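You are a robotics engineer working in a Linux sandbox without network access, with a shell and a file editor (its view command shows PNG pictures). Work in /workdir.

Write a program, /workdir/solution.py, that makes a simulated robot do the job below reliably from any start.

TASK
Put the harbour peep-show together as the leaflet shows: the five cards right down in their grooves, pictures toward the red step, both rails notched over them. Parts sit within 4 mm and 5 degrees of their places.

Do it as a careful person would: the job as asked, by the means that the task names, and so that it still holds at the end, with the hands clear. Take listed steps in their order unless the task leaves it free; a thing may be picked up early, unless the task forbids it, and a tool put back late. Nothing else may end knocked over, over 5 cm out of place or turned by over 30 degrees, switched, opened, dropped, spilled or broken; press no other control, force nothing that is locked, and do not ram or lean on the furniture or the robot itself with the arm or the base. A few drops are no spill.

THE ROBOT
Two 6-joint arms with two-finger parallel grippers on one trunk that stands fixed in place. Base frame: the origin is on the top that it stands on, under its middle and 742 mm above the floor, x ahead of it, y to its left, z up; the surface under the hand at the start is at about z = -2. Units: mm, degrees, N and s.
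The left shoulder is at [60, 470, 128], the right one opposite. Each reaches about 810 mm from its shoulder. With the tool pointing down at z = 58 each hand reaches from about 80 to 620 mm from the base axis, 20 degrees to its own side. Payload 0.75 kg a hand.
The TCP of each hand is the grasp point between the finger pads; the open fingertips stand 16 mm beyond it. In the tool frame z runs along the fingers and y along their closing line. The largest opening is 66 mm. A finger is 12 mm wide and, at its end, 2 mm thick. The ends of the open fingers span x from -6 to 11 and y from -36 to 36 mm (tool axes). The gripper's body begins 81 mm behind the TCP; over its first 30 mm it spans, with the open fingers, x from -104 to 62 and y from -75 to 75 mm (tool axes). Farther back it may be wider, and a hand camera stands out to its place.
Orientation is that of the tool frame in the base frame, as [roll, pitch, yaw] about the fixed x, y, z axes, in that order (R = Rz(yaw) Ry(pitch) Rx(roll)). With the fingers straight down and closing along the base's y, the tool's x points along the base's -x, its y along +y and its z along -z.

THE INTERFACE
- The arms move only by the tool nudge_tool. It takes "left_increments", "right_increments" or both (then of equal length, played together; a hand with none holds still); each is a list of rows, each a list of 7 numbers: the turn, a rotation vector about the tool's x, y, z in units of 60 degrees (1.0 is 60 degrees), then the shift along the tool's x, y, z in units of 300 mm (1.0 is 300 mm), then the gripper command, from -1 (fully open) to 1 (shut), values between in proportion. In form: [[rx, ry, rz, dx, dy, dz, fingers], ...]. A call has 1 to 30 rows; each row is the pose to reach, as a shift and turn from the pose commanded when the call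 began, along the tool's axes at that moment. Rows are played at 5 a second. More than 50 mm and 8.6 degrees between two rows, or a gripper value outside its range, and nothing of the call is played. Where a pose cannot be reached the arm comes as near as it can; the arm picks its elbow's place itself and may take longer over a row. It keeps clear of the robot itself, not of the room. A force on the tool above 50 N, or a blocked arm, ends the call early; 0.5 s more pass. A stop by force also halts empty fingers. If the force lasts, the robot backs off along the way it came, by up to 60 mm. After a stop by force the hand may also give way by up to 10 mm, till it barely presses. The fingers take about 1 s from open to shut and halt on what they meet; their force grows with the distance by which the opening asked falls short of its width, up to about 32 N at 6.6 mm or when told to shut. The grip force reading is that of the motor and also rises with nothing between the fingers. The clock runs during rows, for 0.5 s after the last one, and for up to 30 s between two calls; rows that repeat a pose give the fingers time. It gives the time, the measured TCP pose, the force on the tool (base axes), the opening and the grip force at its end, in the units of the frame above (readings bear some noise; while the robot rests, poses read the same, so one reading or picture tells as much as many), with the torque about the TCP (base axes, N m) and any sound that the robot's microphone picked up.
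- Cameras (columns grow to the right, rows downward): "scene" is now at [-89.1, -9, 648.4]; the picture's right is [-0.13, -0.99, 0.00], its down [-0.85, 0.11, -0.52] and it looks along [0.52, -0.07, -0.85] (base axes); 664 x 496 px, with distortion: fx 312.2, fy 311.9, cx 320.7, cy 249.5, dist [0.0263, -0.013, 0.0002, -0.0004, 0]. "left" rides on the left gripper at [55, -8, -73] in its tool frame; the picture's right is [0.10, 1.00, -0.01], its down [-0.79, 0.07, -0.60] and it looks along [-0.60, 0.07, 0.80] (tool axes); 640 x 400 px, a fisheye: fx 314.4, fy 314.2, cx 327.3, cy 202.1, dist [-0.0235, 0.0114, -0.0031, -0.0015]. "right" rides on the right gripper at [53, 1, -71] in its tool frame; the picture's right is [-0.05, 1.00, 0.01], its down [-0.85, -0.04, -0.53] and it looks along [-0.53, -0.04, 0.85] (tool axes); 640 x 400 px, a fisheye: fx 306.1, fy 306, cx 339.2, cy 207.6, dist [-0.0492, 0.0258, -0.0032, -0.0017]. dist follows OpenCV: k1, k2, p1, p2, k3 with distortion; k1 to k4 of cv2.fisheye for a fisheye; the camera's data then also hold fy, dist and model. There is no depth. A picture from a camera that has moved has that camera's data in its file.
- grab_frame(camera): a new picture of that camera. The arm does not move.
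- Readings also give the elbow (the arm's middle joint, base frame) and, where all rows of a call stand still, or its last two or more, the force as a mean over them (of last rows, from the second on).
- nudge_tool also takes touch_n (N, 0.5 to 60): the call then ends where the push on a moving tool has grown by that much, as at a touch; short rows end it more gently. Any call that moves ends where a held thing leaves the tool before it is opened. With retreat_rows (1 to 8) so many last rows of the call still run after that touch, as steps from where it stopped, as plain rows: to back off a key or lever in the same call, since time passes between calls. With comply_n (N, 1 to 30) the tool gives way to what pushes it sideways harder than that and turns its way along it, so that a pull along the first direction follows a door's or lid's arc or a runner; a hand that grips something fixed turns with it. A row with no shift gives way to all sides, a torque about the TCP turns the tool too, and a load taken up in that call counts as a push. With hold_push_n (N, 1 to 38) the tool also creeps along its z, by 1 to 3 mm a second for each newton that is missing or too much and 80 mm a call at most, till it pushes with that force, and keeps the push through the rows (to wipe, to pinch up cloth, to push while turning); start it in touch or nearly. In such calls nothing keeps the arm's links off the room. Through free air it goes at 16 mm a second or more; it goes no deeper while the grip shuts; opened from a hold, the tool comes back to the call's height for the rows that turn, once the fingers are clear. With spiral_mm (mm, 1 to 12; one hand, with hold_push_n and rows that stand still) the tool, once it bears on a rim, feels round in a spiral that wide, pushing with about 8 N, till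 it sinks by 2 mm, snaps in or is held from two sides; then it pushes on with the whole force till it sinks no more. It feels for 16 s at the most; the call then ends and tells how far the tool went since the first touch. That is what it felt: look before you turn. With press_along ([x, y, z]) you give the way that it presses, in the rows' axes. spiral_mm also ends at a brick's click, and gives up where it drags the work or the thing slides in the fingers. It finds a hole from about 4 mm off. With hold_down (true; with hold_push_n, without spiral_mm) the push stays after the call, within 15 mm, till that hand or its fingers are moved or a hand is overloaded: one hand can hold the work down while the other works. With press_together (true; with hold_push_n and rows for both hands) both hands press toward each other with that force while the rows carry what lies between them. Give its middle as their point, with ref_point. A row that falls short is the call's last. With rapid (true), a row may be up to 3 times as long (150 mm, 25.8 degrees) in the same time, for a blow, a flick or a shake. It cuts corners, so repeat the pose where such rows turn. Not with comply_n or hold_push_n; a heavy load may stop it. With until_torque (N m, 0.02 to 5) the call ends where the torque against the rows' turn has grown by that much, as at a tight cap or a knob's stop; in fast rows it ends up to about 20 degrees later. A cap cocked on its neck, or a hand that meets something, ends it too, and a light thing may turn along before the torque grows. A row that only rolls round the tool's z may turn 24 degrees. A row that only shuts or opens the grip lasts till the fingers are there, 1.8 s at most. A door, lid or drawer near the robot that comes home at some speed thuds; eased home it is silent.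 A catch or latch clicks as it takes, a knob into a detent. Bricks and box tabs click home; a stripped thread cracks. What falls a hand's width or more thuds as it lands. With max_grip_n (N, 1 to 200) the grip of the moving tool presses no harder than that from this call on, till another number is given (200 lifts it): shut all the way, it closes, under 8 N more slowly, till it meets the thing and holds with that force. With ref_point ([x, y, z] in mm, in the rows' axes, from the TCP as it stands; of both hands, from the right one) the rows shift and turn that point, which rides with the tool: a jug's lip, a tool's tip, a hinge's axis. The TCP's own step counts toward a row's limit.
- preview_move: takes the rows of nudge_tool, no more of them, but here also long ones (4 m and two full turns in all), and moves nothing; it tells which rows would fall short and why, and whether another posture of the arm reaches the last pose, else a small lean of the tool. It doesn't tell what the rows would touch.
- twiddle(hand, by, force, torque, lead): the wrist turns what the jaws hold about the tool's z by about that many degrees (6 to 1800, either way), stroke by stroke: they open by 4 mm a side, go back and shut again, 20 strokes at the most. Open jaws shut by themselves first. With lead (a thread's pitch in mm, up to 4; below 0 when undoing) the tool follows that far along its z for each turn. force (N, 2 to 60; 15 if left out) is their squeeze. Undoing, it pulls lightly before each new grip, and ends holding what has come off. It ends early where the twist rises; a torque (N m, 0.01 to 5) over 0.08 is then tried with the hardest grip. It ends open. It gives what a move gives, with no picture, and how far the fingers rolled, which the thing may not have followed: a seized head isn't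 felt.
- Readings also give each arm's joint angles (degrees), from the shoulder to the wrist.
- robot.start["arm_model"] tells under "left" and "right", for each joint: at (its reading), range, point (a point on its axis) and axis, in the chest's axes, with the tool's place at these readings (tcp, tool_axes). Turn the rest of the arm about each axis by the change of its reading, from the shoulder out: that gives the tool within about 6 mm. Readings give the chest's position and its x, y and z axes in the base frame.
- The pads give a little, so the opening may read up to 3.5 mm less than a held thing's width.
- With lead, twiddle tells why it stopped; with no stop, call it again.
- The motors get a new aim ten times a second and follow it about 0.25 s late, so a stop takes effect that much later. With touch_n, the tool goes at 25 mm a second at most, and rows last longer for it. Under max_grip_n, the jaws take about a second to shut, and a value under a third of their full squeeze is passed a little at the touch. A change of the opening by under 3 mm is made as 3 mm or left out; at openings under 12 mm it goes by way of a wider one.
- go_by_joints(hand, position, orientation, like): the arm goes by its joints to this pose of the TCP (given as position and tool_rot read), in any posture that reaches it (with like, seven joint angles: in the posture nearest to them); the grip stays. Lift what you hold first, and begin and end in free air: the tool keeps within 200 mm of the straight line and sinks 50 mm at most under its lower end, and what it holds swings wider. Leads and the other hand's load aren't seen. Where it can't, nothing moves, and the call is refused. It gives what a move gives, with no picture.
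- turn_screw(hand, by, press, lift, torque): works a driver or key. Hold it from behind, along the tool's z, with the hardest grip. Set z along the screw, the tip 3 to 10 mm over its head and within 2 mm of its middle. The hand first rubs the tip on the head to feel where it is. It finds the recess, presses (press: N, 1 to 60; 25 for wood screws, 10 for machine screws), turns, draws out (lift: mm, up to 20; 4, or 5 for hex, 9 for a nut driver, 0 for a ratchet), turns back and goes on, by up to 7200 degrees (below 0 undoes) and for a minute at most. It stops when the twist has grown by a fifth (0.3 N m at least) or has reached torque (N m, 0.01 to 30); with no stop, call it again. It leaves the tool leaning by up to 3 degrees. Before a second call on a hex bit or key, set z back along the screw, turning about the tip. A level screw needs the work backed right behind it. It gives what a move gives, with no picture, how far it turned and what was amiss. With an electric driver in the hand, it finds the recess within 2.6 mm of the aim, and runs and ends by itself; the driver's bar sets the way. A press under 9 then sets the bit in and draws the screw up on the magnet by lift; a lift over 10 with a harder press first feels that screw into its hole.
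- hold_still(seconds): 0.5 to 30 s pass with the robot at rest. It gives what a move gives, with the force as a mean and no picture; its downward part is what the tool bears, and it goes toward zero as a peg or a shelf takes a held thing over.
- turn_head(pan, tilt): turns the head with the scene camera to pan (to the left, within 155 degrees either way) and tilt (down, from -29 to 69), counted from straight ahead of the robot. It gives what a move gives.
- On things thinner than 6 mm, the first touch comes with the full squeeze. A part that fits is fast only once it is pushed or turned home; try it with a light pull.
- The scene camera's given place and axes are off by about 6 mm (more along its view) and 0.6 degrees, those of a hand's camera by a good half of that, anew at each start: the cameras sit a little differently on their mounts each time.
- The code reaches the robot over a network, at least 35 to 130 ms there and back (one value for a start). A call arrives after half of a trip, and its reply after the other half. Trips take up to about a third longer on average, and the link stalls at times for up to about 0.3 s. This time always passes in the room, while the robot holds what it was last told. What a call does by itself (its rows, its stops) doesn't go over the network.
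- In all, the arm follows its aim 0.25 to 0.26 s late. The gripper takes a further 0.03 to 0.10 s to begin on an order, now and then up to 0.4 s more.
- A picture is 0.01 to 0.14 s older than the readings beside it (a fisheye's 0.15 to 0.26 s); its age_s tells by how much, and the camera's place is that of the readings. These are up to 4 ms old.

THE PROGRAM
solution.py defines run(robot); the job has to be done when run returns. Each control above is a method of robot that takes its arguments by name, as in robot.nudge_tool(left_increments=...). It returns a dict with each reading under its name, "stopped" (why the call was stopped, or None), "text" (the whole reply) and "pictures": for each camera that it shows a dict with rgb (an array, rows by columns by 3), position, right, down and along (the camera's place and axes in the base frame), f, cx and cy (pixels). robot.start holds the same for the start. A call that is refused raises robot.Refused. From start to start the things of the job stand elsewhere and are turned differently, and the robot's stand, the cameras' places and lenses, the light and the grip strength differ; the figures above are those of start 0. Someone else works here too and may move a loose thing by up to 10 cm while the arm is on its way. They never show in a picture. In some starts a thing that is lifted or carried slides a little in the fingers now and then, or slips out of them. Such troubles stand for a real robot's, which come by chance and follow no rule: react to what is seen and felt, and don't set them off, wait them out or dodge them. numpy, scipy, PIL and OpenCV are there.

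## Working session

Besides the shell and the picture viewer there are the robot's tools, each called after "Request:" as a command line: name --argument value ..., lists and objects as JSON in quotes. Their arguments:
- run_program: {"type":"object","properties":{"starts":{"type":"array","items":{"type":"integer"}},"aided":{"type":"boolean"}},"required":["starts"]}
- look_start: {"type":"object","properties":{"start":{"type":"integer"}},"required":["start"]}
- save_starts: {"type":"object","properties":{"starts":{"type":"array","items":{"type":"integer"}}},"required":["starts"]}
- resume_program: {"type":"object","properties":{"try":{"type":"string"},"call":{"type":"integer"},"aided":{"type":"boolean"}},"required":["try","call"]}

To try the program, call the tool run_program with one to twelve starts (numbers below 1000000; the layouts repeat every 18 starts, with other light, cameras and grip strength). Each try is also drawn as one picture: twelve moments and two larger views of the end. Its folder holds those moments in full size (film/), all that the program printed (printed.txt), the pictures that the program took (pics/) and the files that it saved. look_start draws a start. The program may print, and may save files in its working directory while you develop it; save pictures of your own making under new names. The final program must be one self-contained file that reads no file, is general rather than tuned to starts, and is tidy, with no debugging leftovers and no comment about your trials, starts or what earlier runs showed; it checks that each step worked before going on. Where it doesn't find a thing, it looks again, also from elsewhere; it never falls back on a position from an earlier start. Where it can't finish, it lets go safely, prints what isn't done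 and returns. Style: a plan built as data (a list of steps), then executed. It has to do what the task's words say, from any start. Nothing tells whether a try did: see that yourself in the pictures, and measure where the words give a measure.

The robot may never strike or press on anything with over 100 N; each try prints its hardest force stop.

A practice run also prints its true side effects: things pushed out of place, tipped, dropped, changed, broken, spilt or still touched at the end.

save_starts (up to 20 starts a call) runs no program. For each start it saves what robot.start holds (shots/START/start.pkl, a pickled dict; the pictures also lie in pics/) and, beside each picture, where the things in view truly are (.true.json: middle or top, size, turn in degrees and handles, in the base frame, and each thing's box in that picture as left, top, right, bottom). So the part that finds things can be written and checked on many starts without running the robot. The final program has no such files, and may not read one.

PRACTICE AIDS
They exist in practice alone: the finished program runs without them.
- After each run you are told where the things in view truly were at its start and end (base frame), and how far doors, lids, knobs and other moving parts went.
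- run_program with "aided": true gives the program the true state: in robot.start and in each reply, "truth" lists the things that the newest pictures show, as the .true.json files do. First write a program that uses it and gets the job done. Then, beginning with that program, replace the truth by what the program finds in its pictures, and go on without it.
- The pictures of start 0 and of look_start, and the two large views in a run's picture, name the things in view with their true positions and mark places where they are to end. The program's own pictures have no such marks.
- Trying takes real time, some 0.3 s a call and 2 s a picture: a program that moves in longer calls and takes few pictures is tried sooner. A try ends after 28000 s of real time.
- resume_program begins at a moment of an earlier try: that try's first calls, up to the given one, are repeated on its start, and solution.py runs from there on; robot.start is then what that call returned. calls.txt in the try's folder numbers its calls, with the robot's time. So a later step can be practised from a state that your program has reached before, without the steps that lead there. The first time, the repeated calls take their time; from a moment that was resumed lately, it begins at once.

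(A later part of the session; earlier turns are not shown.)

```bash
cd /workdir && cat src/c_belief.py src/d_vision.py
```

```text
# ---------------------------------------------------------------- kinematics

class Chain:
    """One arm's six joints; angles are in radians."""

    MOVING = [0, 1, 3, 4, 5, 6]

    def __init__(self, start, hand):
        model = start["arm_model"][hand]
        chest = frame(start["chest position"], np.array(start["chest axes"]).T)
        self.rest = np.radians(model["at"])[self.MOVING]
        self.limits = np.radians(model["range"])[self.MOVING]
        self.points = carry(chest, model["point"])[self.MOVING]
        self.axes = unit(np.array(model["axis"])[self.MOVING] @ chest[:3, :3].T)
        self.tool = chest @ frame(model["tcp"], np.array(model["tool_axes"]).T)
        self.tool[:3, :3] = rotation_of(vector_of(self.tool))
        self.shoulder = self.points[1]
        self.wrist = carry(inverse(self.tool), self.points[4])

    def forward(self, joints):
        """The tool's pose, and the twist in base axes that each joint gives it."""
        pose, points, axes = np.eye(4), [], []
        for point, axis, angle in zip(self.points, self.axes, joints - self.rest):
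            points.append(carry(pose, point))
            axes.append(pose[:3, :3] @ axis)
            rotation = rotation_of(axis * angle)
            pose = pose @ frame(point - rotation @ point, rotation)
        return pose @ self.tool, np.hstack([np.cross(points, axes), axes]).T

    def stretch(self, pose):
        return np.linalg.norm(carry(pose, self.wrist) - self.shoulder)

    def solve(self, goal, joints):
        """The joints that come nearest to a pose, found from those given."""
        lever = np.array([1, 1, 1, 200, 200, 200])
        for _ in range(30):
            pose, twists = self.forward(joints)
            step = inverse(pose) @ goal
            error, slopes = lever * np.r_[step[:3, 3], vector_of(step)], lever[:, None] * (adjoint(inverse(pose)) @ twists)
            if abs(error).max() < 1e-3:
                break
            joints = joints + np.linalg.solve(slopes.T @ slopes + (100 + error @ error) * np.eye(6), slopes.T @ error)
        return joints

    def posture(self, goal):
        """The joints for a pose, with the elbow up and the wrist not flipped."""
        now, then = (carry(pose, self.wrist) - self.shoulder for pose in (self.tool, goal))
        swing = np.angle(complex(*then[:2]) / complex(*now[:2])) * self.axes[0, 2]
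        joints = np.r_[self.rest[0] + swing, np.radians([10, 75, 0, 90, 0])]
        pose, twists = self.forward(joints)
        joints[5] = vector_of(goal @ inverse(pose)) @ twists[3:, 5]
        return (self.solve(goal, joints) + np.pi) % (2 * np.pi) - np.pi

    def strain(self, goal):
        """How awkward a pose is for the arm: below 1 if easy, 100 or more if it can't be taken."""
        if self.stretch(goal) > 592:
            return 100.0
        joints = self.posture(goal)
        room = np.degrees(np.minimum(joints - self.limits[:, 0], self.limits[:, 1] - joints))
        if room.min() < 5 or joints[4] < np.radians(12) or max(apart(self.forward(joints)[0], goal)) > 1:
            return 100.0
        return (max(self.stretch(goal) - 545, 0) / 30) ** 2 + (np.maximum(1 - room / 20, 0) ** 2).sum() + 0.08 * joints[5] ** 2


# ---------------------------------------------------------------- where everything is

def spread(mm, degrees):
    """Standard deviations of a shift and a turn; each is one number, or one for every axis."""
    return np.r_[np.broadcast_to(mm, 3), np.radians(np.broadcast_to(degrees, 3))]


class Belief:
    """A Kalman filter over a tree of poses: the kit and its size, the cameras, and the arms' reading errors."""

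    SLOP = spread(0.9, 0.25)

    def __init__(self, chains):
        self.chains = chains
        names = [*SHAPES, "scene camera", *(hand + part for hand in HANDS for part in ("", " arm", " camera"))]
        self.slots = {name: slice(1 + 6 * i, 7 + 6 * i) for i, name in enumerate(names)}
        self.cov = np.zeros((1 + 6 * len(names),) * 2)
        self.scale, self.cov[0, 0] = 0.95, 0.03 ** 2
        self.parent, self.local, self.joints, self.offsets = {}, {}, {}, {}
        for hand in HANDS:
            slot = self.slots[hand + " arm"]
            self.joints[hand], self.offsets[hand] = chains[hand].rest, np.zeros(6)
            self.cov[slot, slot] = np.diag(np.radians([1.0, 1.2, 1.2, 2.2, 2.2, 2.2]) ** 2)
            self.put(hand, None, np.eye(4), self.SLOP)

    def copy(self):
        twin = copy.copy(self)
        twin.__dict__.update({key: copy.copy(value) for key, value in vars(self).items()})
        return twin

    def size(self, name):
        return self.scale if name in SHAPES else 1.0

    def motion(self, name):
        """A thing's pose, and its twist in base axes for a change of each unknown."""
        if name is None:
            return np.eye(4), np.zeros((6, len(self.cov)))
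        pose, twists = self.motion(self.parent[name])
        if name in HANDS:
            pose, twists[:, self.slots[name + " arm"]] = self.chains[name].forward(self.joints[name] + self.offsets[name])
        pose = pose @ self.local[name]
        twists[:, self.slots[name]] = adjoint(pose)
        return pose, twists

    def pose(self, name, at=(0, 0, 0)):
        """The pose of a thing, or of a point of its shape."""
        return self.motion(name)[0] @ frame(self.size(name) * np.array(at))

    def relative(self, name, viewer):
        """A thing's pose as a viewer sees it, and its apparent twist in its own axes."""
        (pose, twists), (eye, eye_twists) = self.motion(name), self.motion(viewer)
        twists = adjoint(inverse(pose)) @ (twists - eye_twists)
        if name in SHAPES:
            twists[:3, 0] += carry(inverse(pose), eye[:3, 3]) / self.scale
        return inverse(eye) @ pose, twists

    def rewrite(self, name, rows):
        mapping = np.eye(len(self.cov))
        mapping[self.slots[name]] = rows
        self.cov = mapping @ self.cov @ mapping.T

    def put(self, name, parent, local, doubt, about=(0, 0, 0)):
        """Sets a thing down anew, at a pose in its parent's proportions."""
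        self.parent[name], self.local[name] = parent, scaled(local, self.size(parent))
        rows = np.zeros((6, len(self.cov)))
        if parent in SHAPES:
            rows[:3, 0] = local[:3, 3] @ local[:3, :3]
        self.rewrite(name, rows)
        self.loosen(name, doubt, self.pose(name, about))

    def hang(self, name, parent):
        """From now on the thing moves with this parent."""
        (pose, twists), (base, base_twists) = self.motion(name), self.motion(parent)
        self.parent[name], self.local[name] = parent, inverse(base) @ pose
        self.rewrite(name, adjoint(inverse(pose)) @ (twists - base_twists))

    def loosen(self, name, doubt, about=None):
        """The thing may have moved by so much, along and round the axes of the given pose."""
        root = np.diag(doubt) if about is None else adjoint(inverse(self.pose(name)) @ about) * doubt
        self.cov[self.slots[name], self.slots[name]] += root @ root.T

    def follow(self, hand, joints):
        """Takes new joint readings; what was known of the arm's passing error fades as it moves."""
        kept = np.exp(-0.01 - np.linalg.norm(joints - self.joints[hand]) / 0.6)
        self.joints[hand], self.local[hand] = joints, between(np.eye(4), self.local[hand], kept)
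        self.rewrite(hand, kept * np.eye(len(self.cov))[self.slots[hand]])
        self.loosen(hand, self.SLOP * np.sqrt(1 - kept ** 2))

    def root(self):
        values, vectors = np.linalg.eigh(self.cov)
        return vectors * np.sqrt(np.maximum(values, 0))

    def shift(self, change):
        self.scale += change[0]
        for hand in HANDS:
            self.offsets[hand] = self.offsets[hand] + change[self.slots[hand + " arm"]]
        for name, local in self.local.items():
            step = change[self.slots[name]]
            self.local[name] = local @ frame(step[:3], rotation_of(step[3:]))
# ---------------------------------------------------------------- matching shapes to pictures

class Outline:
    """The points on a thing's edges that should show in a picture, with the colours on either side."""

    def __init__(self, eyes, camera, name):
        self.name, self.viewer, self.picture = name, camera + " camera", eyes.pictures[camera]
        shape, size = eyes.shapes[name], eyes.belief.size(name)
        pose = eyes.belief.relative(name, self.viewer)[0]
        places = carry(pose, size * shape.points)
        index = np.nonzero(self.picture.shows(self.picture.project(places)))[0]
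        places = places[index]
        pixels = self.picture.project(places)
        along = self.picture.project(places + shape.tangents[index] @ pose[:3, :3].T) - pixels
        normals = unit(along)[:, ::-1] * (-1, 1)
        probes = pixels[:, None] + normals[:, None] * np.array([[-1.3], [-0.05], [0.05], [1.3]])
        depth, material, colour = eyes.expect(camera, probes)
        distance = np.linalg.norm(places, axis=1)
        jumps = np.linalg.norm(np.diff(colour, axis=1), axis=2)
        crease, (near, far) = material[:, 0] == material[:, 3], np.sort(depth[:, 1:3], 1).T
        plain = (jumps[:, [0, 2]] < 18) | (~crease & (far > near + 5))[:, None] & (depth[:, 1:3] == near[:, None])
        good = (far > distance - 0.6) & (jumps[:, 1] > 20) & plain.all(1)
        good &= (material != MATERIALS.index("vague")).all(1)
        good &= np.linalg.norm(along, axis=1) * distance > 0.25 * self.picture.focal[0]
        if name not in HANDS:
            good &= (material != MATERIALS.index("robot")).all(1) & (read(self.picture.black, probes).min(1) < 0.5)
        self.points, self.edges = shape.points[index[good]], shape.edges[index[good]]
        self.normals, self.zoom = normals[good], self.picture.focal[0] / distance[good]
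        self.tones, self.known = tone(colour[good, ::3]), material[good, ::3, None] > 0
        self.leeway, self.worth = np.where(crease[good], 0, 0.5), np.where(crease[good], 0.3, 1)
        if name in HANDS:
            self.known = material[good, ::3, None] == MATERIALS.index("robot")
        self.targets = self.found = None

    def likeness(self, image, pixels, gap, chosen=slice(None)):
        """How well the picture at these pixels shows each point's edge, from 0 to 1."""
        sides = [read(image, pixels + sign * gap * self.normals[chosen]) for sign in (-1, 1)]
        due = [np.where(self.known[chosen, i], self.tones[chosen, i], side) for i, side in enumerate(sides)]
        seen, due = sides[1] - sides[0], due[1] - due[0]
        due[..., 0] += np.clip(2 * seen[..., 0] - due[..., 0], -self.leeway[chosen], self.leeway[chosen])
        strength, full = (np.sqrt(np.einsum("...i,...i", v, v)) + 1e-3 for v in (seen, due))
        agreement = np.maximum(np.einsum("...i,...i", seen, due) / strength / full, 0)
        return agreement ** 3 * np.minimum(strength / (0.5 * full + 0.06), 1)

    def linear(self, belief):
        """The points' pixels, how they move across their edges with the thing's twist, and that twist."""
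        pose, twists = belief.relative(self.name, self.viewer)
        points = belief.size(self.name) * self.points
        pixels = self.picture.project(carry(pose, points + 0.01 * np.eye(4)[:, None, 1:]))
        slopes = ((pixels[1:] - pixels[0]) * self.normals).sum(2).T / 0.01
        return pixels[0], np.hstack([slopes, np.cross(points, slopes)]), twists

    def match(self, belief, reach):
        """Seeks each point's edge in the picture, so many pixels to either side."""
        pixels = self.linear(belief)[0]
        steps = np.arange(-reach - 1.5, reach + 1.6, 0.5)
        lines = pixels + steps[:, None, None] * self.normals
        profile = read(self.picture.rgb, lines)
        slope = np.linalg.norm(profile[4:] - profile[:-4], axis=2)
        likeness = self.likeness(self.picture.sharp, lines[3:-3], 1.6)
        peaks = (slope[1:-1] >= slope[2:]) & (slope[1:-1] > slope[:-2]) & (slope[1:-1] > 9) & (likeness > 0.3)
        score = peaks * likeness * np.exp(-(steps[3:-3, None] / reach) ** 2)
        best, each = score.argmax(0), np.arange(len(pixels))
        before, top, after = (slope[best + i, each] for i in range(3))
        low, high = profile[best, each].sum(1), profile[best + 6, each].sum(1)
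        glare = 0.25 * (high - low) / (high + low + 1)
        offset = steps[best + 3] + np.clip(0.25 * (before - after) / np.minimum(before - 2 * top + after, -1e-6), -1, 1)
        self.targets, self.found = pixels + self.normals * (offset + glare)[:, None], score.max(0) > 0

    def misses(self, pixels):
        return np.where(self.found, ((pixels - self.targets) * self.normals).sum(1), 1e3)

    def evidence(self, belief, tolerance):
        """Normal equations in the unknowns, allowing for outliers and for errors that points share."""
        pixels, slopes, twists = self.linear(belief)
        misses = self.misses(pixels)
        weights = 1 / (1 + (misses / np.hypot(tolerance, 0.3 * self.zoom)) ** 2) ** 2
        sharing = np.bincount(self.edges, weights)[self.edges]
        weights /= 0.35 ** 2 + sharing * (0.25 ** 2 + (0.2 * self.zoom) ** 2)
        matrix, vector = slopes.T @ (slopes * weights[:, None]), slopes.T @ (weights * misses)
        damping = np.linalg.inv(np.eye(6) + matrix * spread(0.12, 0.05) ** 2)
        return twists.T @ damping @ matrix @ twists, twists.T @ damping @ vector


class Eyes:
    """Keeps the belief in line with the newest pictures."""

    def __init__(self, belief):
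        self.belief, self.pictures, self.shapes = belief, {}, dict(SHAPES)
        self.random = np.random.default_rng(0)

    def expect(self, camera, pixels):
        """Distance, material and colour that the belief predicts at these pixels."""
        belief, eye = self.belief, self.belief.pose(camera + " camera")
        rays = self.pictures[camera].rays(pixels).reshape(-1, 3) @ eye[:3, :3].T
        depth, material, up = np.full(len(rays), np.inf), np.zeros(len(rays), int), np.zeros(len(rays))
        for name, shape in self.shapes.items():
            if name in belief.local:
                pose, size = belief.pose(name), belief.size(name)
                reach, kind, normal = shape.cast(carry(inverse(pose), eye[:3, 3]) / size, rays @ pose[:3, :3])
                nearer = reach * size < depth
                depth[nearer], material[nearer] = reach[nearer] * size, kind[nearer]
                up[nearer] = normal[nearer] @ pose[2, :3]
        colour = PALETTE[material] * (0.62 + 0.38 * np.maximum(up, 0))[:, None]
        grid = pixels.shape[:-1]
        return depth.reshape(grid), material.reshape(grid), colour.reshape(*grid, 3)

    def outlines(self, cameras, names):
        outlines = [Outline(self, camera, name) for camera in cameras for name in names]
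        return [outline for outline in outlines if len(outline.points) > 5]

    def search(self, outlines, root):
        """Tries many states that the belief allows; gives the best, in standard deviations."""
        views = [outline.linear(self.belief) for outline in outlines]
        count = sum(len(outline.points) for outline in outlines)
        swing = sum(twists.T @ slopes.T @ slopes @ twists for _, slopes, twists in views) / count
        values, modes = np.linalg.eigh(root.T @ swing @ root)
        if values.sum() < 1.0:
            return np.zeros(len(root))
        modes, widths = modes[:, values > 0.2], np.sqrt(values[values > 0.2])
        picks = [np.nonzero(self.random.random(len(outline.points)) < 240 / count)[0] for outline in outlines]

        def rate(states, soft):
            total = 0
            for outline, chosen in zip(outlines, picks):
                pose, twists = self.belief.relative(outline.name, outline.viewer)
                points = self.belief.size(outline.name) * outline.points
                middle, steps = points.mean(0), states @ (twists @ root @ modes).T
                turned = (points[chosen] - middle) @ Rotation.from_rotvec(-steps[:, 3:]).as_matrix()
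                moved = turned + (middle + steps[:, :3] + np.cross(steps[:, 3:], middle))[:, None]
                pixels = outline.picture.project(carry(pose, moved))
                image, gap = (outline.picture.soft, 3.0) if soft else (outline.picture.sharp, 1.6)
                total = total + outline.likeness(image, pixels, gap, chosen).sum(1)
            return total / sum(map(len, picks)) - 0.002 * (states ** 2).sum(1)

        trials = int(np.clip(20 * np.prod(1 + widths), 200, 4000))
        states = np.vstack([0 * widths, 1.2 * self.random.normal(size=(trials, len(widths)))])
        for radius, keep in ((2.0, 30), (1.2, 12), (0.7, 6), (0.4, 3)):
            best = states[np.argsort(-rate(states, soft=radius > 1 and widths.max() > 2.5))[:keep]]
            jitter = self.random.normal(size=(min(trials, 600) // keep, keep, len(widths)))
            states = np.vstack([best, *(best + jitter * np.minimum(radius / widths, 0.5))])
        return modes @ states[rate(states, soft=False).argmax()]

    def align(self, cameras, names, least=0.45):
        """Fits these things to the pictures. Gives the share of their edges that was found; a poor fit
        leaves the belief as it was."""
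        outlines = self.outlines(cameras, names)
        if sum(len(outline.points) for outline in outlines) < 25:
            return 0.0
        before, belief, root = self.belief.copy(), self.belief, self.belief.root()
        state = self.search(outlines, root)
        belief.shift(root @ state)
        matrix = np.eye(len(root))
        for reach, renew in ((5, True), (4, False)) * int(state.any()) + ((3, False), (3, False), (2, True)):
            outlines = self.outlines(cameras, names) if renew else outlines
            for outline in outlines:
                outline.match(belief, reach)
            for tolerance in (reach, 0.7 * reach, 0.5 * reach):
                matrix, vector = np.eye(len(root)), state.copy()
                for outline in outlines:
                    weight, pull = outline.evidence(belief, tolerance)
                    matrix += root.T @ weight @ root
                    vector += root.T @ pull
                step = -np.linalg.solve(matrix, vector)
                state += step
                belief.shift(root @ step)
        belief.cov = root @ np.linalg.solve(matrix, root.T)
        hits = sum(o.worth @ (abs(o.misses(o.linear(belief)[0])) < np.hypot(1.0, 0.4 * o.zoom)) for o in outlines)
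        share = hits / max(sum(outline.worth.sum() for outline in outlines), 20)
        if share < least:
            vars(belief).update(vars(before))
        return share

    def colouring(self, cameras, name):
        """How well the pictures show the thing's colours where it should be seen, from 0 to 1."""
        scores = []
        for camera in cameras:
            picture = self.pictures[camera]
            places = carry(self.belief.relative(name, camera + " camera")[0], self.belief.scale * self.shapes[name].filling)
            pixels = picture.project(places)
            depth, material, colour = self.expect(camera, pixels)
            seen = picture.shows(pixels) & (material > 2) & (depth > np.linalg.norm(places, axis=1) - 12)
            scores += list(alike(read(picture.sharp, pixels), colour)[seen & (read(picture.black, pixels) < 0.5)])
        return np.sum(scores) / max(len(scores), 20)

    def spot(self, camera, name, rest, height, count=10):
        """Seeks a thing by its colours all over the work top, at any heading. `rest` is how it lies, with
        its middle at the origin, and `height` the height of that. Gives the likeliest poses with their scores."""
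        picture, size, cell = self.pictures[camera], self.belief.scale, 2.5
        ground = np.stack(np.meshgrid(np.arange(-60, 660, cell), np.arange(-520, 520, cell), height, indexing="ij"), -1)[:, :, 0]
        pixels = picture.project(carry(inverse(self.belief.pose(camera + " camera")), ground))
        tones, known = read(picture.sharp, pixels), self.expect(camera, pixels)[1]
        span = np.arange(-50, 51) * cell / size
        rays = unit(np.stack(np.meshgrid(span, span, -1e4, indexing="ij"), -1)).reshape(-1, 3)
        plan = self.shapes[name].cast(carry(inverse(rest), (0, 0, 1e4)), rays @ rest[:3, :3])[1].reshape(len(span), -1)
        layers = []
        for material in np.nonzero(np.bincount(plan.ravel())[2:] > 100)[0] + 2:
            inside = (plan == material).astype(np.float32)
            around = cv2.dilate(inside, np.ones((13, 13))) - cv2.dilate(inside, np.ones((7, 7)))
            new = picture.shows(pixels) & (cv2.dilate((known == material).astype(np.uint8), np.ones((3, 3))) == 0)
            layers.append((np.float32(new * alike(tones, 0.9 * PALETTE[material])),
                           inside / inside.sum() - 1.5 * around / around.sum()))
        headings, scores, found = np.arange(0, 360, 4), [], []
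        for heading in headings:
            spin = cv2.getRotationMatrix2D((50, 50), float(heading), 1)
            scores.append(sum(cv2.filter2D(image, -1, cv2.warpAffine(stencil, spin, stencil.shape))
                              for image, stencil in layers) / len(layers))
        headings, scores = headings[np.argmax(scores, 0)], np.max(scores, 0)
        for _ in range(count):
            best = np.unravel_index(scores.argmax(), scores.shape)
            found.append((scores[best], frame(ground[best]) @ turn("z", headings[best]) @ scaled(rest, size)))
            scores[np.linalg.norm(ground - ground[best], axis=2) < 45] = -1
        return found
```

```bash
cd /workdir && cat src/e_rig.py src/g_job.py src/z_debug.py
```

```text
# ---------------------------------------------------------------- moving and looking

class Trouble(Exception):
    """Something did not go as it should."""


class Rig:
    """Moves the hands to true poses in spite of the joints' friction, and takes the pictures."""

    PLAY = np.radians([0.15, 1.1, 0.38, 0.14, 0.22, 0.14])

    def __init__(self, robot):
        self.robot = robot
        self.chains = {hand: Chain(robot.start, hand) for hand in HANDS}
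        self.belief = Belief(self.chains)
        self.eyes = Eyes(self.belief)
        self.read, self.opening = {}, {}
        self.note(robot.start)
        self.command, self.gap = dict(self.read), dict(self.opening)
        self.trim = {hand: np.radians([0, -0.5, 0, 0, 0, 0]) for hand in HANDS}
        self.slack = {hand: np.zeros(6) for hand in HANDS}
        for hand in HANDS:
            mount = inverse(self.read[hand]) @ Picture(robot.start["pictures"][hand]).pose
            self.belief.put(hand + " camera", hand, mount, spread(3, 0.35))
        self.mount_head(robot.start["pictures"]["scene"])

    def mount_head(self, data):
        self.belief.put("scene camera", None, Picture(data).pose, spread((5, 5, 8), 0.6))

    def turn_head(self, pan, tilt):
        self.note(self.robot.turn_head(pan=float(pan), tilt=float(tilt)))
        self.mount_head(self.robot.grab_frame(camera="scene")["pictures"]["scene"])

    def note(self, reply):
        for hand, chain in self.chains.items():
            rotation = Rotation.from_euler("xyz", reply[hand + "_tool_rot"], degrees=True).as_matrix()
            self.read[hand], self.opening[hand] = frame(reply[hand + "_position"], rotation), reply[hand + "_opening"]
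            self.belief.follow(hand, chain.solve(self.read[hand], np.radians(reply[hand + "_joint angles"])[chain.MOVING]))

    def look(self, *cameras):
        """Takes pictures and places their cameras against the board; gives those that could be placed."""
        self.eyes.shapes.update({hand: hand_shape(self.opening[hand]) for hand in HANDS})
        self.eyes.pictures = {c: Picture(self.robot.grab_frame(camera=c)["pictures"][c]) for c in cameras}
        for hand in HANDS:
            if hand in cameras and self.gap[hand] > 25:
                self.eyes.align([hand], [hand], least=0.7)
        if "stage" not in self.belief.local:
            return []
        self.belief.loosen("stage", spread((0.3, 0.3, 0), (0, 0, 0.2)))
        self.belief.loosen("scene camera", spread(0.1, 0.02))
        return [camera for camera in cameras if self.eyes.align([camera], ["board", "stage"], least=0.4) >= 0.4]

    def path(self, hand, goal, count):
        """Poses to command along a straight line, each ahead of its place by the joints' friction."""
        chain, offsets = self.chains[hand], self.belief.offsets[hand]
        goal = goal @ inverse(self.belief.local[hand])
        first, last = self.belief.joints[hand] + offsets, chain.posture(goal)
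        start, joints, poses = chain.forward(first)[0], first, []
        for share in 0.5 - 0.5 * np.cos(np.pi * np.arange(1, count + 1) / count):
            pose, guess = between(start, goal, share), first + share * (last - first)
            if abs(last - first).max() > 0.7:
                pose[:3, :3] = chain.forward(guess)[0][:3, :3]
            before, joints = joints, chain.solve(pose, guess) if chain.stretch(pose) < 598 else guess
            self.slack[hand] = np.clip(self.slack[hand] + (joints - before) / np.radians(0.04), -1, 1)
            poses.append(chain.forward(joints - offsets + self.trim[hand] + self.PLAY * self.slack[hand])[0])
        return poses, joints - offsets

    def play(self, paths):
        """Commands these poses, row by row and both hands together."""
        rows = [{hand: self.command[hand] for hand in paths}]
        for poses in zip(*paths.values()):
            last, row = rows[-1], dict(zip(paths, poses))
            parts = 1 + int(max((np.array(apart(last[hand], row[hand])) / (48, 8.2)).max() for hand in paths))
            rows += [{hand: between(last[hand], row[hand], (i + 1) / parts) for hand in paths} for i in range(parts)]
        for begin in range(1, len(rows), 20):
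            increments = {}
            for hand in paths:
                steps = [inverse(self.command[hand]) @ row[hand] for row in rows[begin:begin + 20]]
                fingers = np.clip(1 - self.gap[hand] / 33, -1, 1)
                increments[hand + "_increments"] = [
                    np.r_[np.degrees(vector_of(step)) / 60, step[:3, 3] / 300, fingers].tolist() for step in steps]
            reply = self.robot.nudge_tool(**increments)
            self.command.update(rows[begin:begin + 20][-1])
            self.note(reply)
            if reply["stopped"] or "short by" in reply["text"]:
                for hand in paths:
                    self.command[hand] = self.chains[hand].forward(self.belief.joints[hand] + self.trim[hand])[0]
                raise Trouble(f"a move ended early ({reply['stopped'] or 'out of reach'})")

    def move(self, goals, pace=40.0, free=True):
        """Takes each hand straight to its goal, by at most `pace` mm a row. What a move through free air
        misses is allowed for from then on."""
        count = 2
        for hand, goal in goals.items():
            mm, degrees = apart(self.belief.pose(hand), goal)
            swing = np.degrees(abs(self.chains[hand].posture(goal) - self.belief.joints[hand] - self.belief.offsets[hand]))
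            count = max(count, int(1.6 * max(mm, 5.5 * degrees, 4 * swing.max()) / pace) + 2)
        paths = {hand: self.path(hand, goal, count) for hand, goal in goals.items()}
        self.play({hand: poses + poses[-1:] for hand, (poses, _) in paths.items()})
        if free:
            for hand, (_, joints) in paths.items():
                self.trim[hand] += 0.8 * np.clip(joints - self.belief.joints[hand], -0.06, 0.06)

    def grip(self, hand, gap):
        self.gap[hand] = gap
        self.play({hand: [self.command[hand]] * 3})

    def within_reach(self, hand, pose):
        """The pose, leant toward the shoulder as far as it takes to reach it."""
        axis = unit(np.cross((0, 0, 1), self.chains[hand].shoulder - pose[:3, 3]))
        poses = [frame(pose[:3, 3], rotation_of(axis * lean) @ pose[:3, :3]) for lean in np.radians(range(0, 65, 5))]
        return next((pose for pose in poses if self.chains[hand].strain(pose) < 3), poses[-1])
# ---------------------------------------------------------------- the job

DOWN = turn("y", 180)
FINGER_END = np.array([3.5, 0, 16.0])
SIDE = {"left": 1, "right": -1}
OTHER = {"left": "right", "right": "left"}
CAMERAS = ("left", "right", "scene")


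def raised(pose, height):
    return frame((0, 0, height)) @ pose


class Job:
    def __init__(self, robot):
        self.rig = Rig(robot)
        self.belief, self.eyes, self.chains = self.rig.belief, self.rig.eyes, self.rig.chains
        self.order = ["yellow", "green", "red", "blue", "purple"]

    def lookout(self, hand, y=0.0, height=175.0):
        """Where a hand waits, with its camera on the stage."""
        pose = self.belief.pose("stage", (GROOVES[2], y, 0)) @ turn("z", -65 * SIDE[hand])
        return self.rig.within_reach(hand, pose @ frame((-210, 0, height)) @ turn("y", -25) @ DOWN)

    def find_stage(self):
        rig, belief, eyes = self.rig, self.belief, self.eyes
        rig.look(*CAMERAS)
        for _, pose in eyes.spot("scene", "stage", frame((0, 0, -18)), 25):
            belief.put("board", None, pose, spread((9, 7, 6), (0.1, 0.1, 2.5)))
            belief.put("stage", "board", np.eye(4), spread((0.6, 0.6, 0.1), (0.05, 0.05, 0.4)))
            if eyes.align(["scene"], ["board", "stage"], least=0.4) >= 0.4:
                break
        rig.move({hand: self.lookout(hand, height=200) for hand in HANDS})
        cameras = rig.look(*CAMERAS)
        scores = np.zeros((5, 5))
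        for i, card in enumerate(CARDS):
            for j, holder in enumerate(HOLDERS):
                belief.put(card, "board", frame((*holder, 0)), spread(0, 0))
                scores[i, j] = eyes.colouring(cameras, card)
            del belief.local[card]
        for card, j in zip(CARDS, linear_sum_assignment(-scores)[1]):
            belief.put(card, "board", frame((*HOLDERS[j], 0)), spread((0.3, 2, 0.2), (0.1, 1.5, 0.2)))
        for card in CARDS:
            eyes.align(cameras, [card])
        for rail in RAILS:
            self.find_rail(rail, cameras)

    def find_rail(self, rail, cameras):
        belief, eyes = self.belief, self.eyes
        belief.local.pop(rail, None)
        for _, pose in eyes.spot("scene", rail, frame((0, 0, -16)), belief.pose("board")[2, 3] + 13):
            belief.put(rail, None, pose, spread((4, 5, 5), (5, 3, 3)), about=(0, 0, 16))
            belief.hang(rail, "board")
            if eyes.align(cameras, [rail], least=0.55) >= 0.55:
                return
        raise Trouble("no rail")

    def grips(self, part):
        size = self.belief.scale
        if part in CARDS:
            ends = [(0, size * CARD_TOP - 9, 13, lean) for lean in range(-40, 41, 10)]
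        else:
            ends = [(size * y, size * RAIL_TOP - 11, 4, lean) for y in (-14, 14) for lean in (-15, 0, 15)]
        for y, z, beyond, lean in ends:
            for way in (-90, 90):
                yield (lean / 25) ** 2, (frame((0, y, z)) @ turn("x", lean) @ turn("z", way) @ DOWN
                                         @ frame((0, 0, beyond) - FINGER_END))

    def choose(self, part, place):
        pose, goal = self.belief.pose(part), self.goal(place)
        options = []
        for hand, chain in self.chains.items():
            for cost, grip in self.grips(part):
                for spin in (0, 180) if part in RAILS else (0,):
                    end = goal @ turn("z", spin) @ grip
                    strain = max(chain.strain(pose @ grip), chain.strain(raised(pose @ grip, 40))) + chain.strain(raised(end, 55))
                    options.append((cost + strain + 0.01 * max(0, -SIDE[hand] * pose[1, 3]), hand, grip, place @ turn("z", spin)))
        return min(options, key=lambda option: option[0])[1:]

    def goal(self, place):
        return self.belief.pose("stage") @ scaled(place, self.belief.scale)

    def aloft(self, hand, pose, height):
        return self.rig.within_reach(hand, raised(pose, self.belief.pose("board")[2, 3] + height - pose[2, 3]))

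    def pick(self, part, hand, grip, place):
        rig, belief, eyes = self.rig, self.belief, self.eyes
        rig.gap[hand] = 36
        rig.move({hand: self.aloft(hand, belief.pose(part) @ grip, 175), OTHER[hand]: self.lookout(OTHER[hand], place[1, 3])})
        for height in (60, 30):
            rig.move({hand: raised(belief.pose(part) @ grip, height)})
            cameras = rig.look(hand)
            belief.loosen(part, spread(0.5, 0.5))
            if eyes.align(cameras, [part]) < 0.45:
                raise Trouble(f"the {part} is not where it was")
        rig.move({hand: belief.pose(part) @ grip}, pace=15)
        rig.grip(hand, 0)
        if rig.opening[hand] < 0.5:
            print("empty?")
        self.clamp(part, hand)

    def clamp(self, part, hand):
        """The part now sits flat between the pads."""
        belief = self.belief
        local = inverse(belief.pose(hand)) @ belief.pose(part)
        normal = local[:3, 0] * np.sign(local[1, 0])
        local = frame(rotation=rotation_of(np.cross(normal, (0, 1, 0)))) @ local
        local[1, 3] = 0
        belief.put(part, hand, local, spread(0, 0))
        belief.loosen(part, spread((1, 0.7, 1), (0.7, 1, 0.7)), belief.pose(hand))

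    def watch(self, part, hand):
        cameras = self.rig.look(*CAMERAS)
        self.belief.loosen(part, spread((1, 0.1, 1), (0.15, 1.5, 0.15)), self.belief.pose(hand))
        if self.eyes.align(cameras, [part], least=0.35) < 0.35:
            raise Trouble(f"the {part} is not in the hand")

    def bring(self, part, hand, place, height, **how):
        self.rig.move({hand: raised(self.goal(place), height) @ inverse(self.belief.local[part])}, **how)

    def miss(self, part, place):
        """How far the two ends of the part's lower edge are from their places."""
        ends = np.array([(0, -66, 0), (0, 66, 0)])
        return carry(inverse(self.goal(place)) @ self.belief.pose(part), ends) - ends

    def fit(self, part, place, depth, carrying):
        rig, belief, eyes = self.rig, self.belief, self.eyes
        hand, grip, place = self.choose(part, place)
        self.pick(part, hand, grip, place)
        rig.move({hand: raised(belief.pose(hand), 40)}, pace=20, free=False)
        rig.move({hand: self.aloft(hand, belief.pose(hand), carrying)})
        rig.move({hand: self.aloft(hand, self.goal(place) @ inverse(belief.local[part]), carrying)})
        self.bring(part, hand, place, depth + 20, pace=25)
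        self.watch(part, hand)
        for height in (9, 5, 4, 3):
            self.bring(part, hand, place, depth + height, pace=8)
            self.watch(part, hand)
            if abs(self.miss(part, place)[:, :2]).max() < 0.8:
                break
        self.bring(part, hand, place, depth - 10, pace=5, free=False)
        self.watch(part, hand)
        self.bring(part, hand, place, -6, pace=8, free=False)
        self.watch(part, hand)
        belief.hang(part, "stage")
        rig.grip(hand, 16 if part in CARDS else 28)
        rig.move({hand: raised(belief.pose(hand), 50)}, pace=20)
        belief.loosen(part, spread(1.5, 1))
        eyes.align(rig.look(*CAMERAS), [part])
        print(part[:3], abs(self.miss(part, place)).max(0).round(1), end=" ")
        rig.gap[hand] = 66
        rig.move({hand: self.lookout(hand)})


def run(robot):
    job = Job(robot)
    job.find_stage()
    for card, x in zip(job.order, GROOVES):
        job.fit(card, frame((x, 0, FLOOR)), job.belief.scale * (WALL_TOP - FLOOR), 240)
    for rail, y in zip(RAILS, (-NOTCH_Y, NOTCH_Y)):
        job.find_rail(rail, job.rig.look(*CAMERAS))
        job.fit(rail, frame((GROOVES[2], y, FLOOR + NOTCH_FLOOR - RAIL_TEETH)) @ turn("z", 90), 15, 185)


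# ================================================================ development only
import pickle, traceback, time
np.set_printoptions(precision=2, suppress=True, linewidth=220)
_LOG, _LOOKS, _N = [], [], [0]
def _six(T): return np.r_[T[:3, 3], np.degrees(vector_of(T))].round(1)
def _say(*a): _LOG.append(' '.join(str(x) for x in a))
def _wrap(cls, name):
    def deco(f):
        old = getattr(cls, name); setattr(cls, name, lambda self, *a, **k: f(old, self, *a, **k))
    return deco
@_wrap(Rig, 'note')
def _(old, s, r):
    s.last = r; old(s, r)
    extra = [l for l in r['text'].split('\n') if any(w in l.lower() for w in ('sound', 'heard', 'thud', 'short', 'stop', 'slip', 'clear'))]
    if r['stopped'] or extra: _say('   !!', r['t'], r['stopped'], extra)
@_wrap(Rig, 'move')
def _(old, s, goals, **k):
    try: old(s, goals, **k)
    finally:
        for h, g in goals.items():
            p = s.belief.pose(h)
            _say(f"  mv t{s.last['t']:.0f}", h[0], g[:3, 3].round(0), 'err', (p - g)[:3, 3].round(1), np.degrees(vector_of(p @ inverse(g))).round(1), 'F', s.last[h + '_wrist_force'], 'o', s.opening[h], 'trim', np.degrees(s.trim[h]).round(1), k or '')
@_wrap(Rig, 'grip')
def _(old, s, h, g):
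    p = s.belief.pose(h); old(s, h, g); _say('  grip', h, g, '->', s.opening[h], s.last[h + '_grip_force'], _six(inverse(p) @ s.belief.pose(h)))
@_wrap(Picture, '__init__')
def _(old, s, d):
    old(s, d); s.data = dict(d, rgb=cv2.imencode('.png', np.asarray(d['rgb']))[1])
@_wrap(Rig, 'look')
def _(old, s, *c):
    _say(' LOOK', len(_LOOKS), c); before = vars(s.belief.copy()); before.pop('chains')
    try: return old(s, *c)
    finally: _LOOKS.append(dict(belief=before, opening=dict(s.opening), gap=dict(s.gap), pics={k: p.data for k, p in s.eyes.pictures.items()}))
@_wrap(Eyes, 'align')
def _(old, s, cams, names, **k):
    n = names[-1]; ref = cams[0] + ' camera' if n in HANDS + ('stage',) else s.belief.parent[n]
    a = inverse(s.belief.pose(ref)) @ s.belief.pose(n); r = old(s, cams, names, **k)
    d = _six(inverse(a) @ inverse(s.belief.pose(ref)) @ s.belief.pose(n))
    if n in HANDS + ('stage',): _LOG[-1] += f' | {cams[0][0]}:{n[0]} {r:.2f} {np.linalg.norm(d[:3]):.1f}'
    else: _say('   al', n, f'{r:.2f}', d)
    return r
@_wrap(Job, 'miss')
def _(old, s, part, *a):
    r = old(s, part, *a); _say('   miss', part, r.round(1).tolist()); return r
_run = run
def run(robot):
    t = time.process_time()
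    try: _run(robot)
    except Exception: print(traceback.format_exc()[-700:]); _say(traceback.format_exc())
    print('cpu', round(time.process_time() - t), 'looks', len(_LOOKS))
    open('log.txt', 'w').write('\n'.join(_LOG) + '\n')
    pickle.dump(dict(start={k: v for k, v in robot.start.items() if k != 'pictures'}, looks=_LOOKS), open('looks.pkl', 'wb'))
```

```bash
cd /workdir && cat dev.py vw.py ev.py t8.py show.py && ls runs runs/* | head -60 && ls shots/0 shots/0/pics && cat shots/6/pics/*scene.true.json | head -c 3000
```

```text
import os; os.environ["OMP_NUM_THREADS"]=os.environ["OPENBLAS_NUM_THREADS"]="1"
import glob,pickle,time,json,copy,sys
for f in sorted(glob.glob('/workdir/src/[a-y]_*.py')): exec(compile(open(f).read(),f,'exec'))
from show import mont
np.set_printoptions(precision=2, suppress=True, linewidth=200)
BOARDS=pickle.load(open('/workdir/boards.pkl','rb'))
def board_true(s):
    b=BOARDS[s%18]; return frame(b[:3])@turn('z',b[3]+.15), b[4]*.95
def six(T): return np.r_[T[:3,3],np.degrees(vector_of(T))]
def reading(r,h): return frame(r[h+'_position'],Rotation.from_euler('xyz',r[h+'_tool_rot'],degrees=True).as_matrix())
def overlay(eyes,cam,f=2,names=None):
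    pic=eyes.pictures[cam]; im=cv2.resize(np.clip(pic.rgb[...,::-1],0,255).astype(np.uint8),None,fx=f,fy=f,interpolation=cv2.INTER_CUBIC)
    for o in eyes.outlines([cam],names or [n for n in eyes.shapes if n in eyes.belief.local]):
        o.match(eyes.belief,2); uv=o.linear(eyes.belief)[0]; ok=abs(o.misses(uv))<np.hypot(1,.4*o.zoom)
        for u,k in zip((uv+.5)*f-.5,ok): cv2.circle(im,(int(u[0]*16),int(u[1]*16)),12,(255,255,0) if k else (255,0,255),-1,cv2.LINE_AA,4)
    return im if cam=='scene' else im[::-1,::-1].copy()
def load(run): return pickle.load(open(glob.glob(f'/workdir/runs/{run}*')[0]+'/looks.pkl','rb'))
def revive(D,k,place=True):
    l=D['looks'][k]; ch={h:Chain(D['start'],h) for h in HANDS}; B=Belief(ch); vars(B).update(copy.deepcopy(l['belief'])); E=Eyes(B)
    for h in HANDS: E.shapes[h]=hand_shape(l['opening'][h])
    E.pictures={c:Picture(dict(d,rgb=cv2.imdecode(d['rgb'],1))) for c,d in l['pics'].items()}
    if place and 'stage' in B.local:
        for h in HANDS:
            if h in E.pictures and l['gap'][h]>25: E.align([h],[h],.7)
        E.q={c:E.align([c],['board','stage'],.4) for c in E.pictures}
    return E
def raw(E,c,f=1):
    im=cv2.resize(np.clip(E.pictures[c].rgb[...,::-1],0,255).astype(np.uint8),None,fx=f,fy=f,interpolation=cv2.INTER_CUBIC)
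    return im if c=='scene' else im[::-1,::-1].copy()
# vw.py run "51l 51r 55s" zoom cols [o] [part]
from dev import *
D=load(sys.argv[1]); f=float(sys.argv[3]); ims=[]; ov=len(sys.argv)>5 and sys.argv[5]=='o'; part=sys.argv[6] if len(sys.argv)>6 else None
for w in sys.argv[2].split():
    k=int(w[:-1]); c=dict(l='left',r='right',s='scene')[w[-1]]; E=revive(D,k,ov)
    im=overlay(E,c,f) if ov else raw(E,c,f)
    if part:
        P=E.belief.pose(part,E.shapes[part].corners.mean(0))[:3,3]; uv=E.pictures[c].project(carry(inverse(E.belief.pose(c+' camera')),P))
        if c!='scene': uv=E.pictures[c].size-uv
        im=cv2.getRectSubPix(im,(640,440),tuple(map(float,uv*f)))
    cv2.putText(im,w,(5,20),0,.7,(255,255,255),2); ims.append(im)
mont(ims,int(sys.argv[4]),'v/a.png')
# share at the fitted pose against share at wrong poses
from dev import *
from collections import defaultdict
S=defaultdict(list); t=time.time()
for r in ('007','008_start2','008_start3','008_start4','008_start5','008_start7','008_start8'):
    D=load(r); lines=open(glob.glob(f'runs/{r}*')[0]+'/log.txt').read().split('\n')
    for i,l in enumerate(lines):
        if l.startswith(' LOOK') and lines[i+1].startswith('   al') and ' mv' in lines[i-1] and "'pace': 8, 'free'" not in lines[i-1]:
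            k=int(l.split()[1]); n=lines[i+1][6:].split(' 0.')[0].split(' 1.')[0]
            if k<2 or (k%2 and r!='007'): continue
            E=revive(D,k); cs=list(E.pictures); held=E.belief.parent[n] in HANDS
            for c in cs: S['stage',c=='scene'].append((E.q[c],0))
            E.belief.loosen(n,spread(1 if held or len(cs)==1 else 2.5,1)); q=E.align(cs,[n],0)
            E.belief.local[n]=E.belief.local[n]@frame((-11,9,10)); E.belief.loosen(n,spread(1,1)); w=E.align(cs,[n],0)
            S[n[-6:],'held' if held else 'pick' if len(cs)==1 else 'set'].append((q,w))
for k in sorted(S,key=str):
    v=np.array(S[k]); print(k,len(v),'true min/med',v[:,0].min().round(2),np.median(v[:,0]).round(2),'false med/max',np.median(v[:,1]).round(2),v[:,1].max().round(2))
print(time.time()-t)
from dev import *
L3=pickle.load(open('runs/003_start0/log.pkl','rb')); TB,s=board_true(0)
def rect(p,T,TB,cell=1.):
    S=TB@frame((305,0,118))@turn('y',28)
    Z,Y=np.meshgrid(np.arange(180,-170,-cell),np.arange(310,-310,-cell),indexing='ij'); P=carry(inverse(T)@S,np.stack([0*Y,Y,Z],-1)); uv=p.project(P)
    return (read(p.rgb,uv)*p.shows(uv)[...,None])[...,::-1].astype(np.uint8)
ims=[rect(Picture(L3[i]['pic']),Picture(L3[i]['pic']).pose,TB) for i in (1,3)]
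for r in ('007','008_start2','008_start3','008_start4','008_start5','008_start7','008_start8'):
    E=revive(load(r),1); ims.append(rect(E.pictures['scene'],E.belief.pose('scene camera'),E.belief.pose('board')))
mont(ims,3,'v/a.png')
import pickle,sys,cv2,numpy as np
def mont(ims,cols,out,fx=1):
    h=max(i.shape[0] for i in ims); w=max(i.shape[1] for i in ims)
    ims=[cv2.copyMakeBorder(i,0,h-i.shape[0],0,w-i.shape[1],0) for i in ims]
    while len(ims)%cols: ims.append(np.zeros_like(ims[0]))
    m=np.vstack([np.hstack(ims[r:r+cols]) for r in range(0,len(ims),cols)])
    if fx!=1: m=cv2.resize(m,None,fx=fx,fy=fx,interpolation=cv2.INTER_CUBIC if fx>1 else cv2.INTER_AREA)
    cv2.imwrite(out,m)
if __name__=='__main__':
    L=pickle.load(open(sys.argv[1]+'/log.pkl','rb'))
    ims=[]
    for i in eval(sys.argv[2]):
        im=L[i]['pic']['rgb'][...,::-1].copy()
        if len(sys.argv)>5: im=im[::-1,::-1].copy()
        cv2.putText(im,f"{i} {L[i]['tag']}",(5,20),0,.6,(255,255,255),2); ims.append(im)
    mont(ims,int(sys.argv[3]),'v/a.png',float(sys.argv[4]))
runs:
002_start1
003_start0
004_start0
005_start0
005_start3
006_start0
007_start1
008_start2
008_start3
008_start4
008_start5
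008_start7
008_start8

runs/002_start1:
pics

runs/003_start0:
calls.txt
film
film.png
log.pkl
pics
printed.txt
solution.py

runs/004_start0:
calls.txt
film
film.png
log.pkl
pics
printed.txt
solution.py

runs/005_start0:
calls.txt
film
film.png
fr.pkl
pics
printed.txt
solution.py

runs/005_start3:
calls.txt
film
film.png
fr.pkl
pics
printed.txt
solution.py

runs/006_start0:
calls.txt
film
film.png
fr.pkl
pics
shots/0:
pics
start.pkl

shots/0/pics:
000_left.json
000_left.png
000_left.true.json
000_right.json
000_right.png
000_right.true.json
000_scene.json
000_scene.png
000_scene.true.json
{"time_s": 0.0, "things": [{"name": "yellow sky card", "centre": [450.0, -251.0, 61.0], "size": [140.0, 3.0, 105.0], "yaw": -92.0, "tilt": 0, "foot_top_z": [8.0, 113.0], "box": [367, 169, 430, 203]}, {"name": "green hills card", "centre": [274.0, 159.0, 52.0], "size": [140.0, 3.0, 105.0], "yaw": -92.0, "tilt": 0, "foot_top_z": [-9.0, 113.0], "box": [188, 246, 265, 276]}, {"name": "red houses card", "centre": [461.0, 162.0, 55.0], "size": [140.0, 3.0, 105.0], "yaw": -92.0, "tilt": 1, "foot_top_z": [-3.0, 114.0], "box": [196, 179, 264, 212]}, {"name": "blue boat card", "centre": [347.0, -239.0, 57.0], "size": [140.0, 3.0, 105.0], "yaw": -92.0, "tilt": 0, "foot_top_z": [1.0, 113.0], "box": [370, 202, 438, 235]}, {"name": "purple curtain card", "centre": [369.0, 140.0, 61.0], "size": [140.0, 3.0, 105.0], "yaw": -92.0, "tilt": 2, "foot_top_z": [8.0, 114.0], "box": [201, 209, 272, 242]}, {"name": "notched rail", "centre": [296.0, -237.0, 21.0], "size": [11.0, 131.0, 25.0], "yaw": 177.0, "tilt": 0, "foot_top_z": [8.0, 34.0], "box": [374, 241, 432, 253]}, {"name": "notched rail", "centre": [180.0, -209.0, 9.0], "size": [11.0, 131.0, 25.0], "yaw": -2.0, "tilt": 99, "foot_top_z": [-5.0, 23.0], "box":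 [372, 277, 433, 315]}, {"name": "grooved stage", "centre": [305.0, -46.0, 30.0], "size": [159.0, 150.0, 44.0], "yaw": -92.0, "tilt": 0, "foot_top_z": [8.0, 52.0], "box": [286, 217, 360, 285]}, {"name": "peep-show board", "centre": [362.0, -47.0, 13.0], "size": [636.0, 299.0, 36.0], "yaw": -92.0, "tilt": 0, "foot_top_z": [-5.0, 31.0], "box": [180, 182, 465, 302]}, {"name": "peep-show leaflet", "centre": [632.0, -55.0, 128.0], "size": [420.0, 193.0, 265.0], "yaw": -92.0, "tilt": 0, "foot_top_z": [-5.0, 261.0], "box": [224, 54, 393, 191]}]}
```

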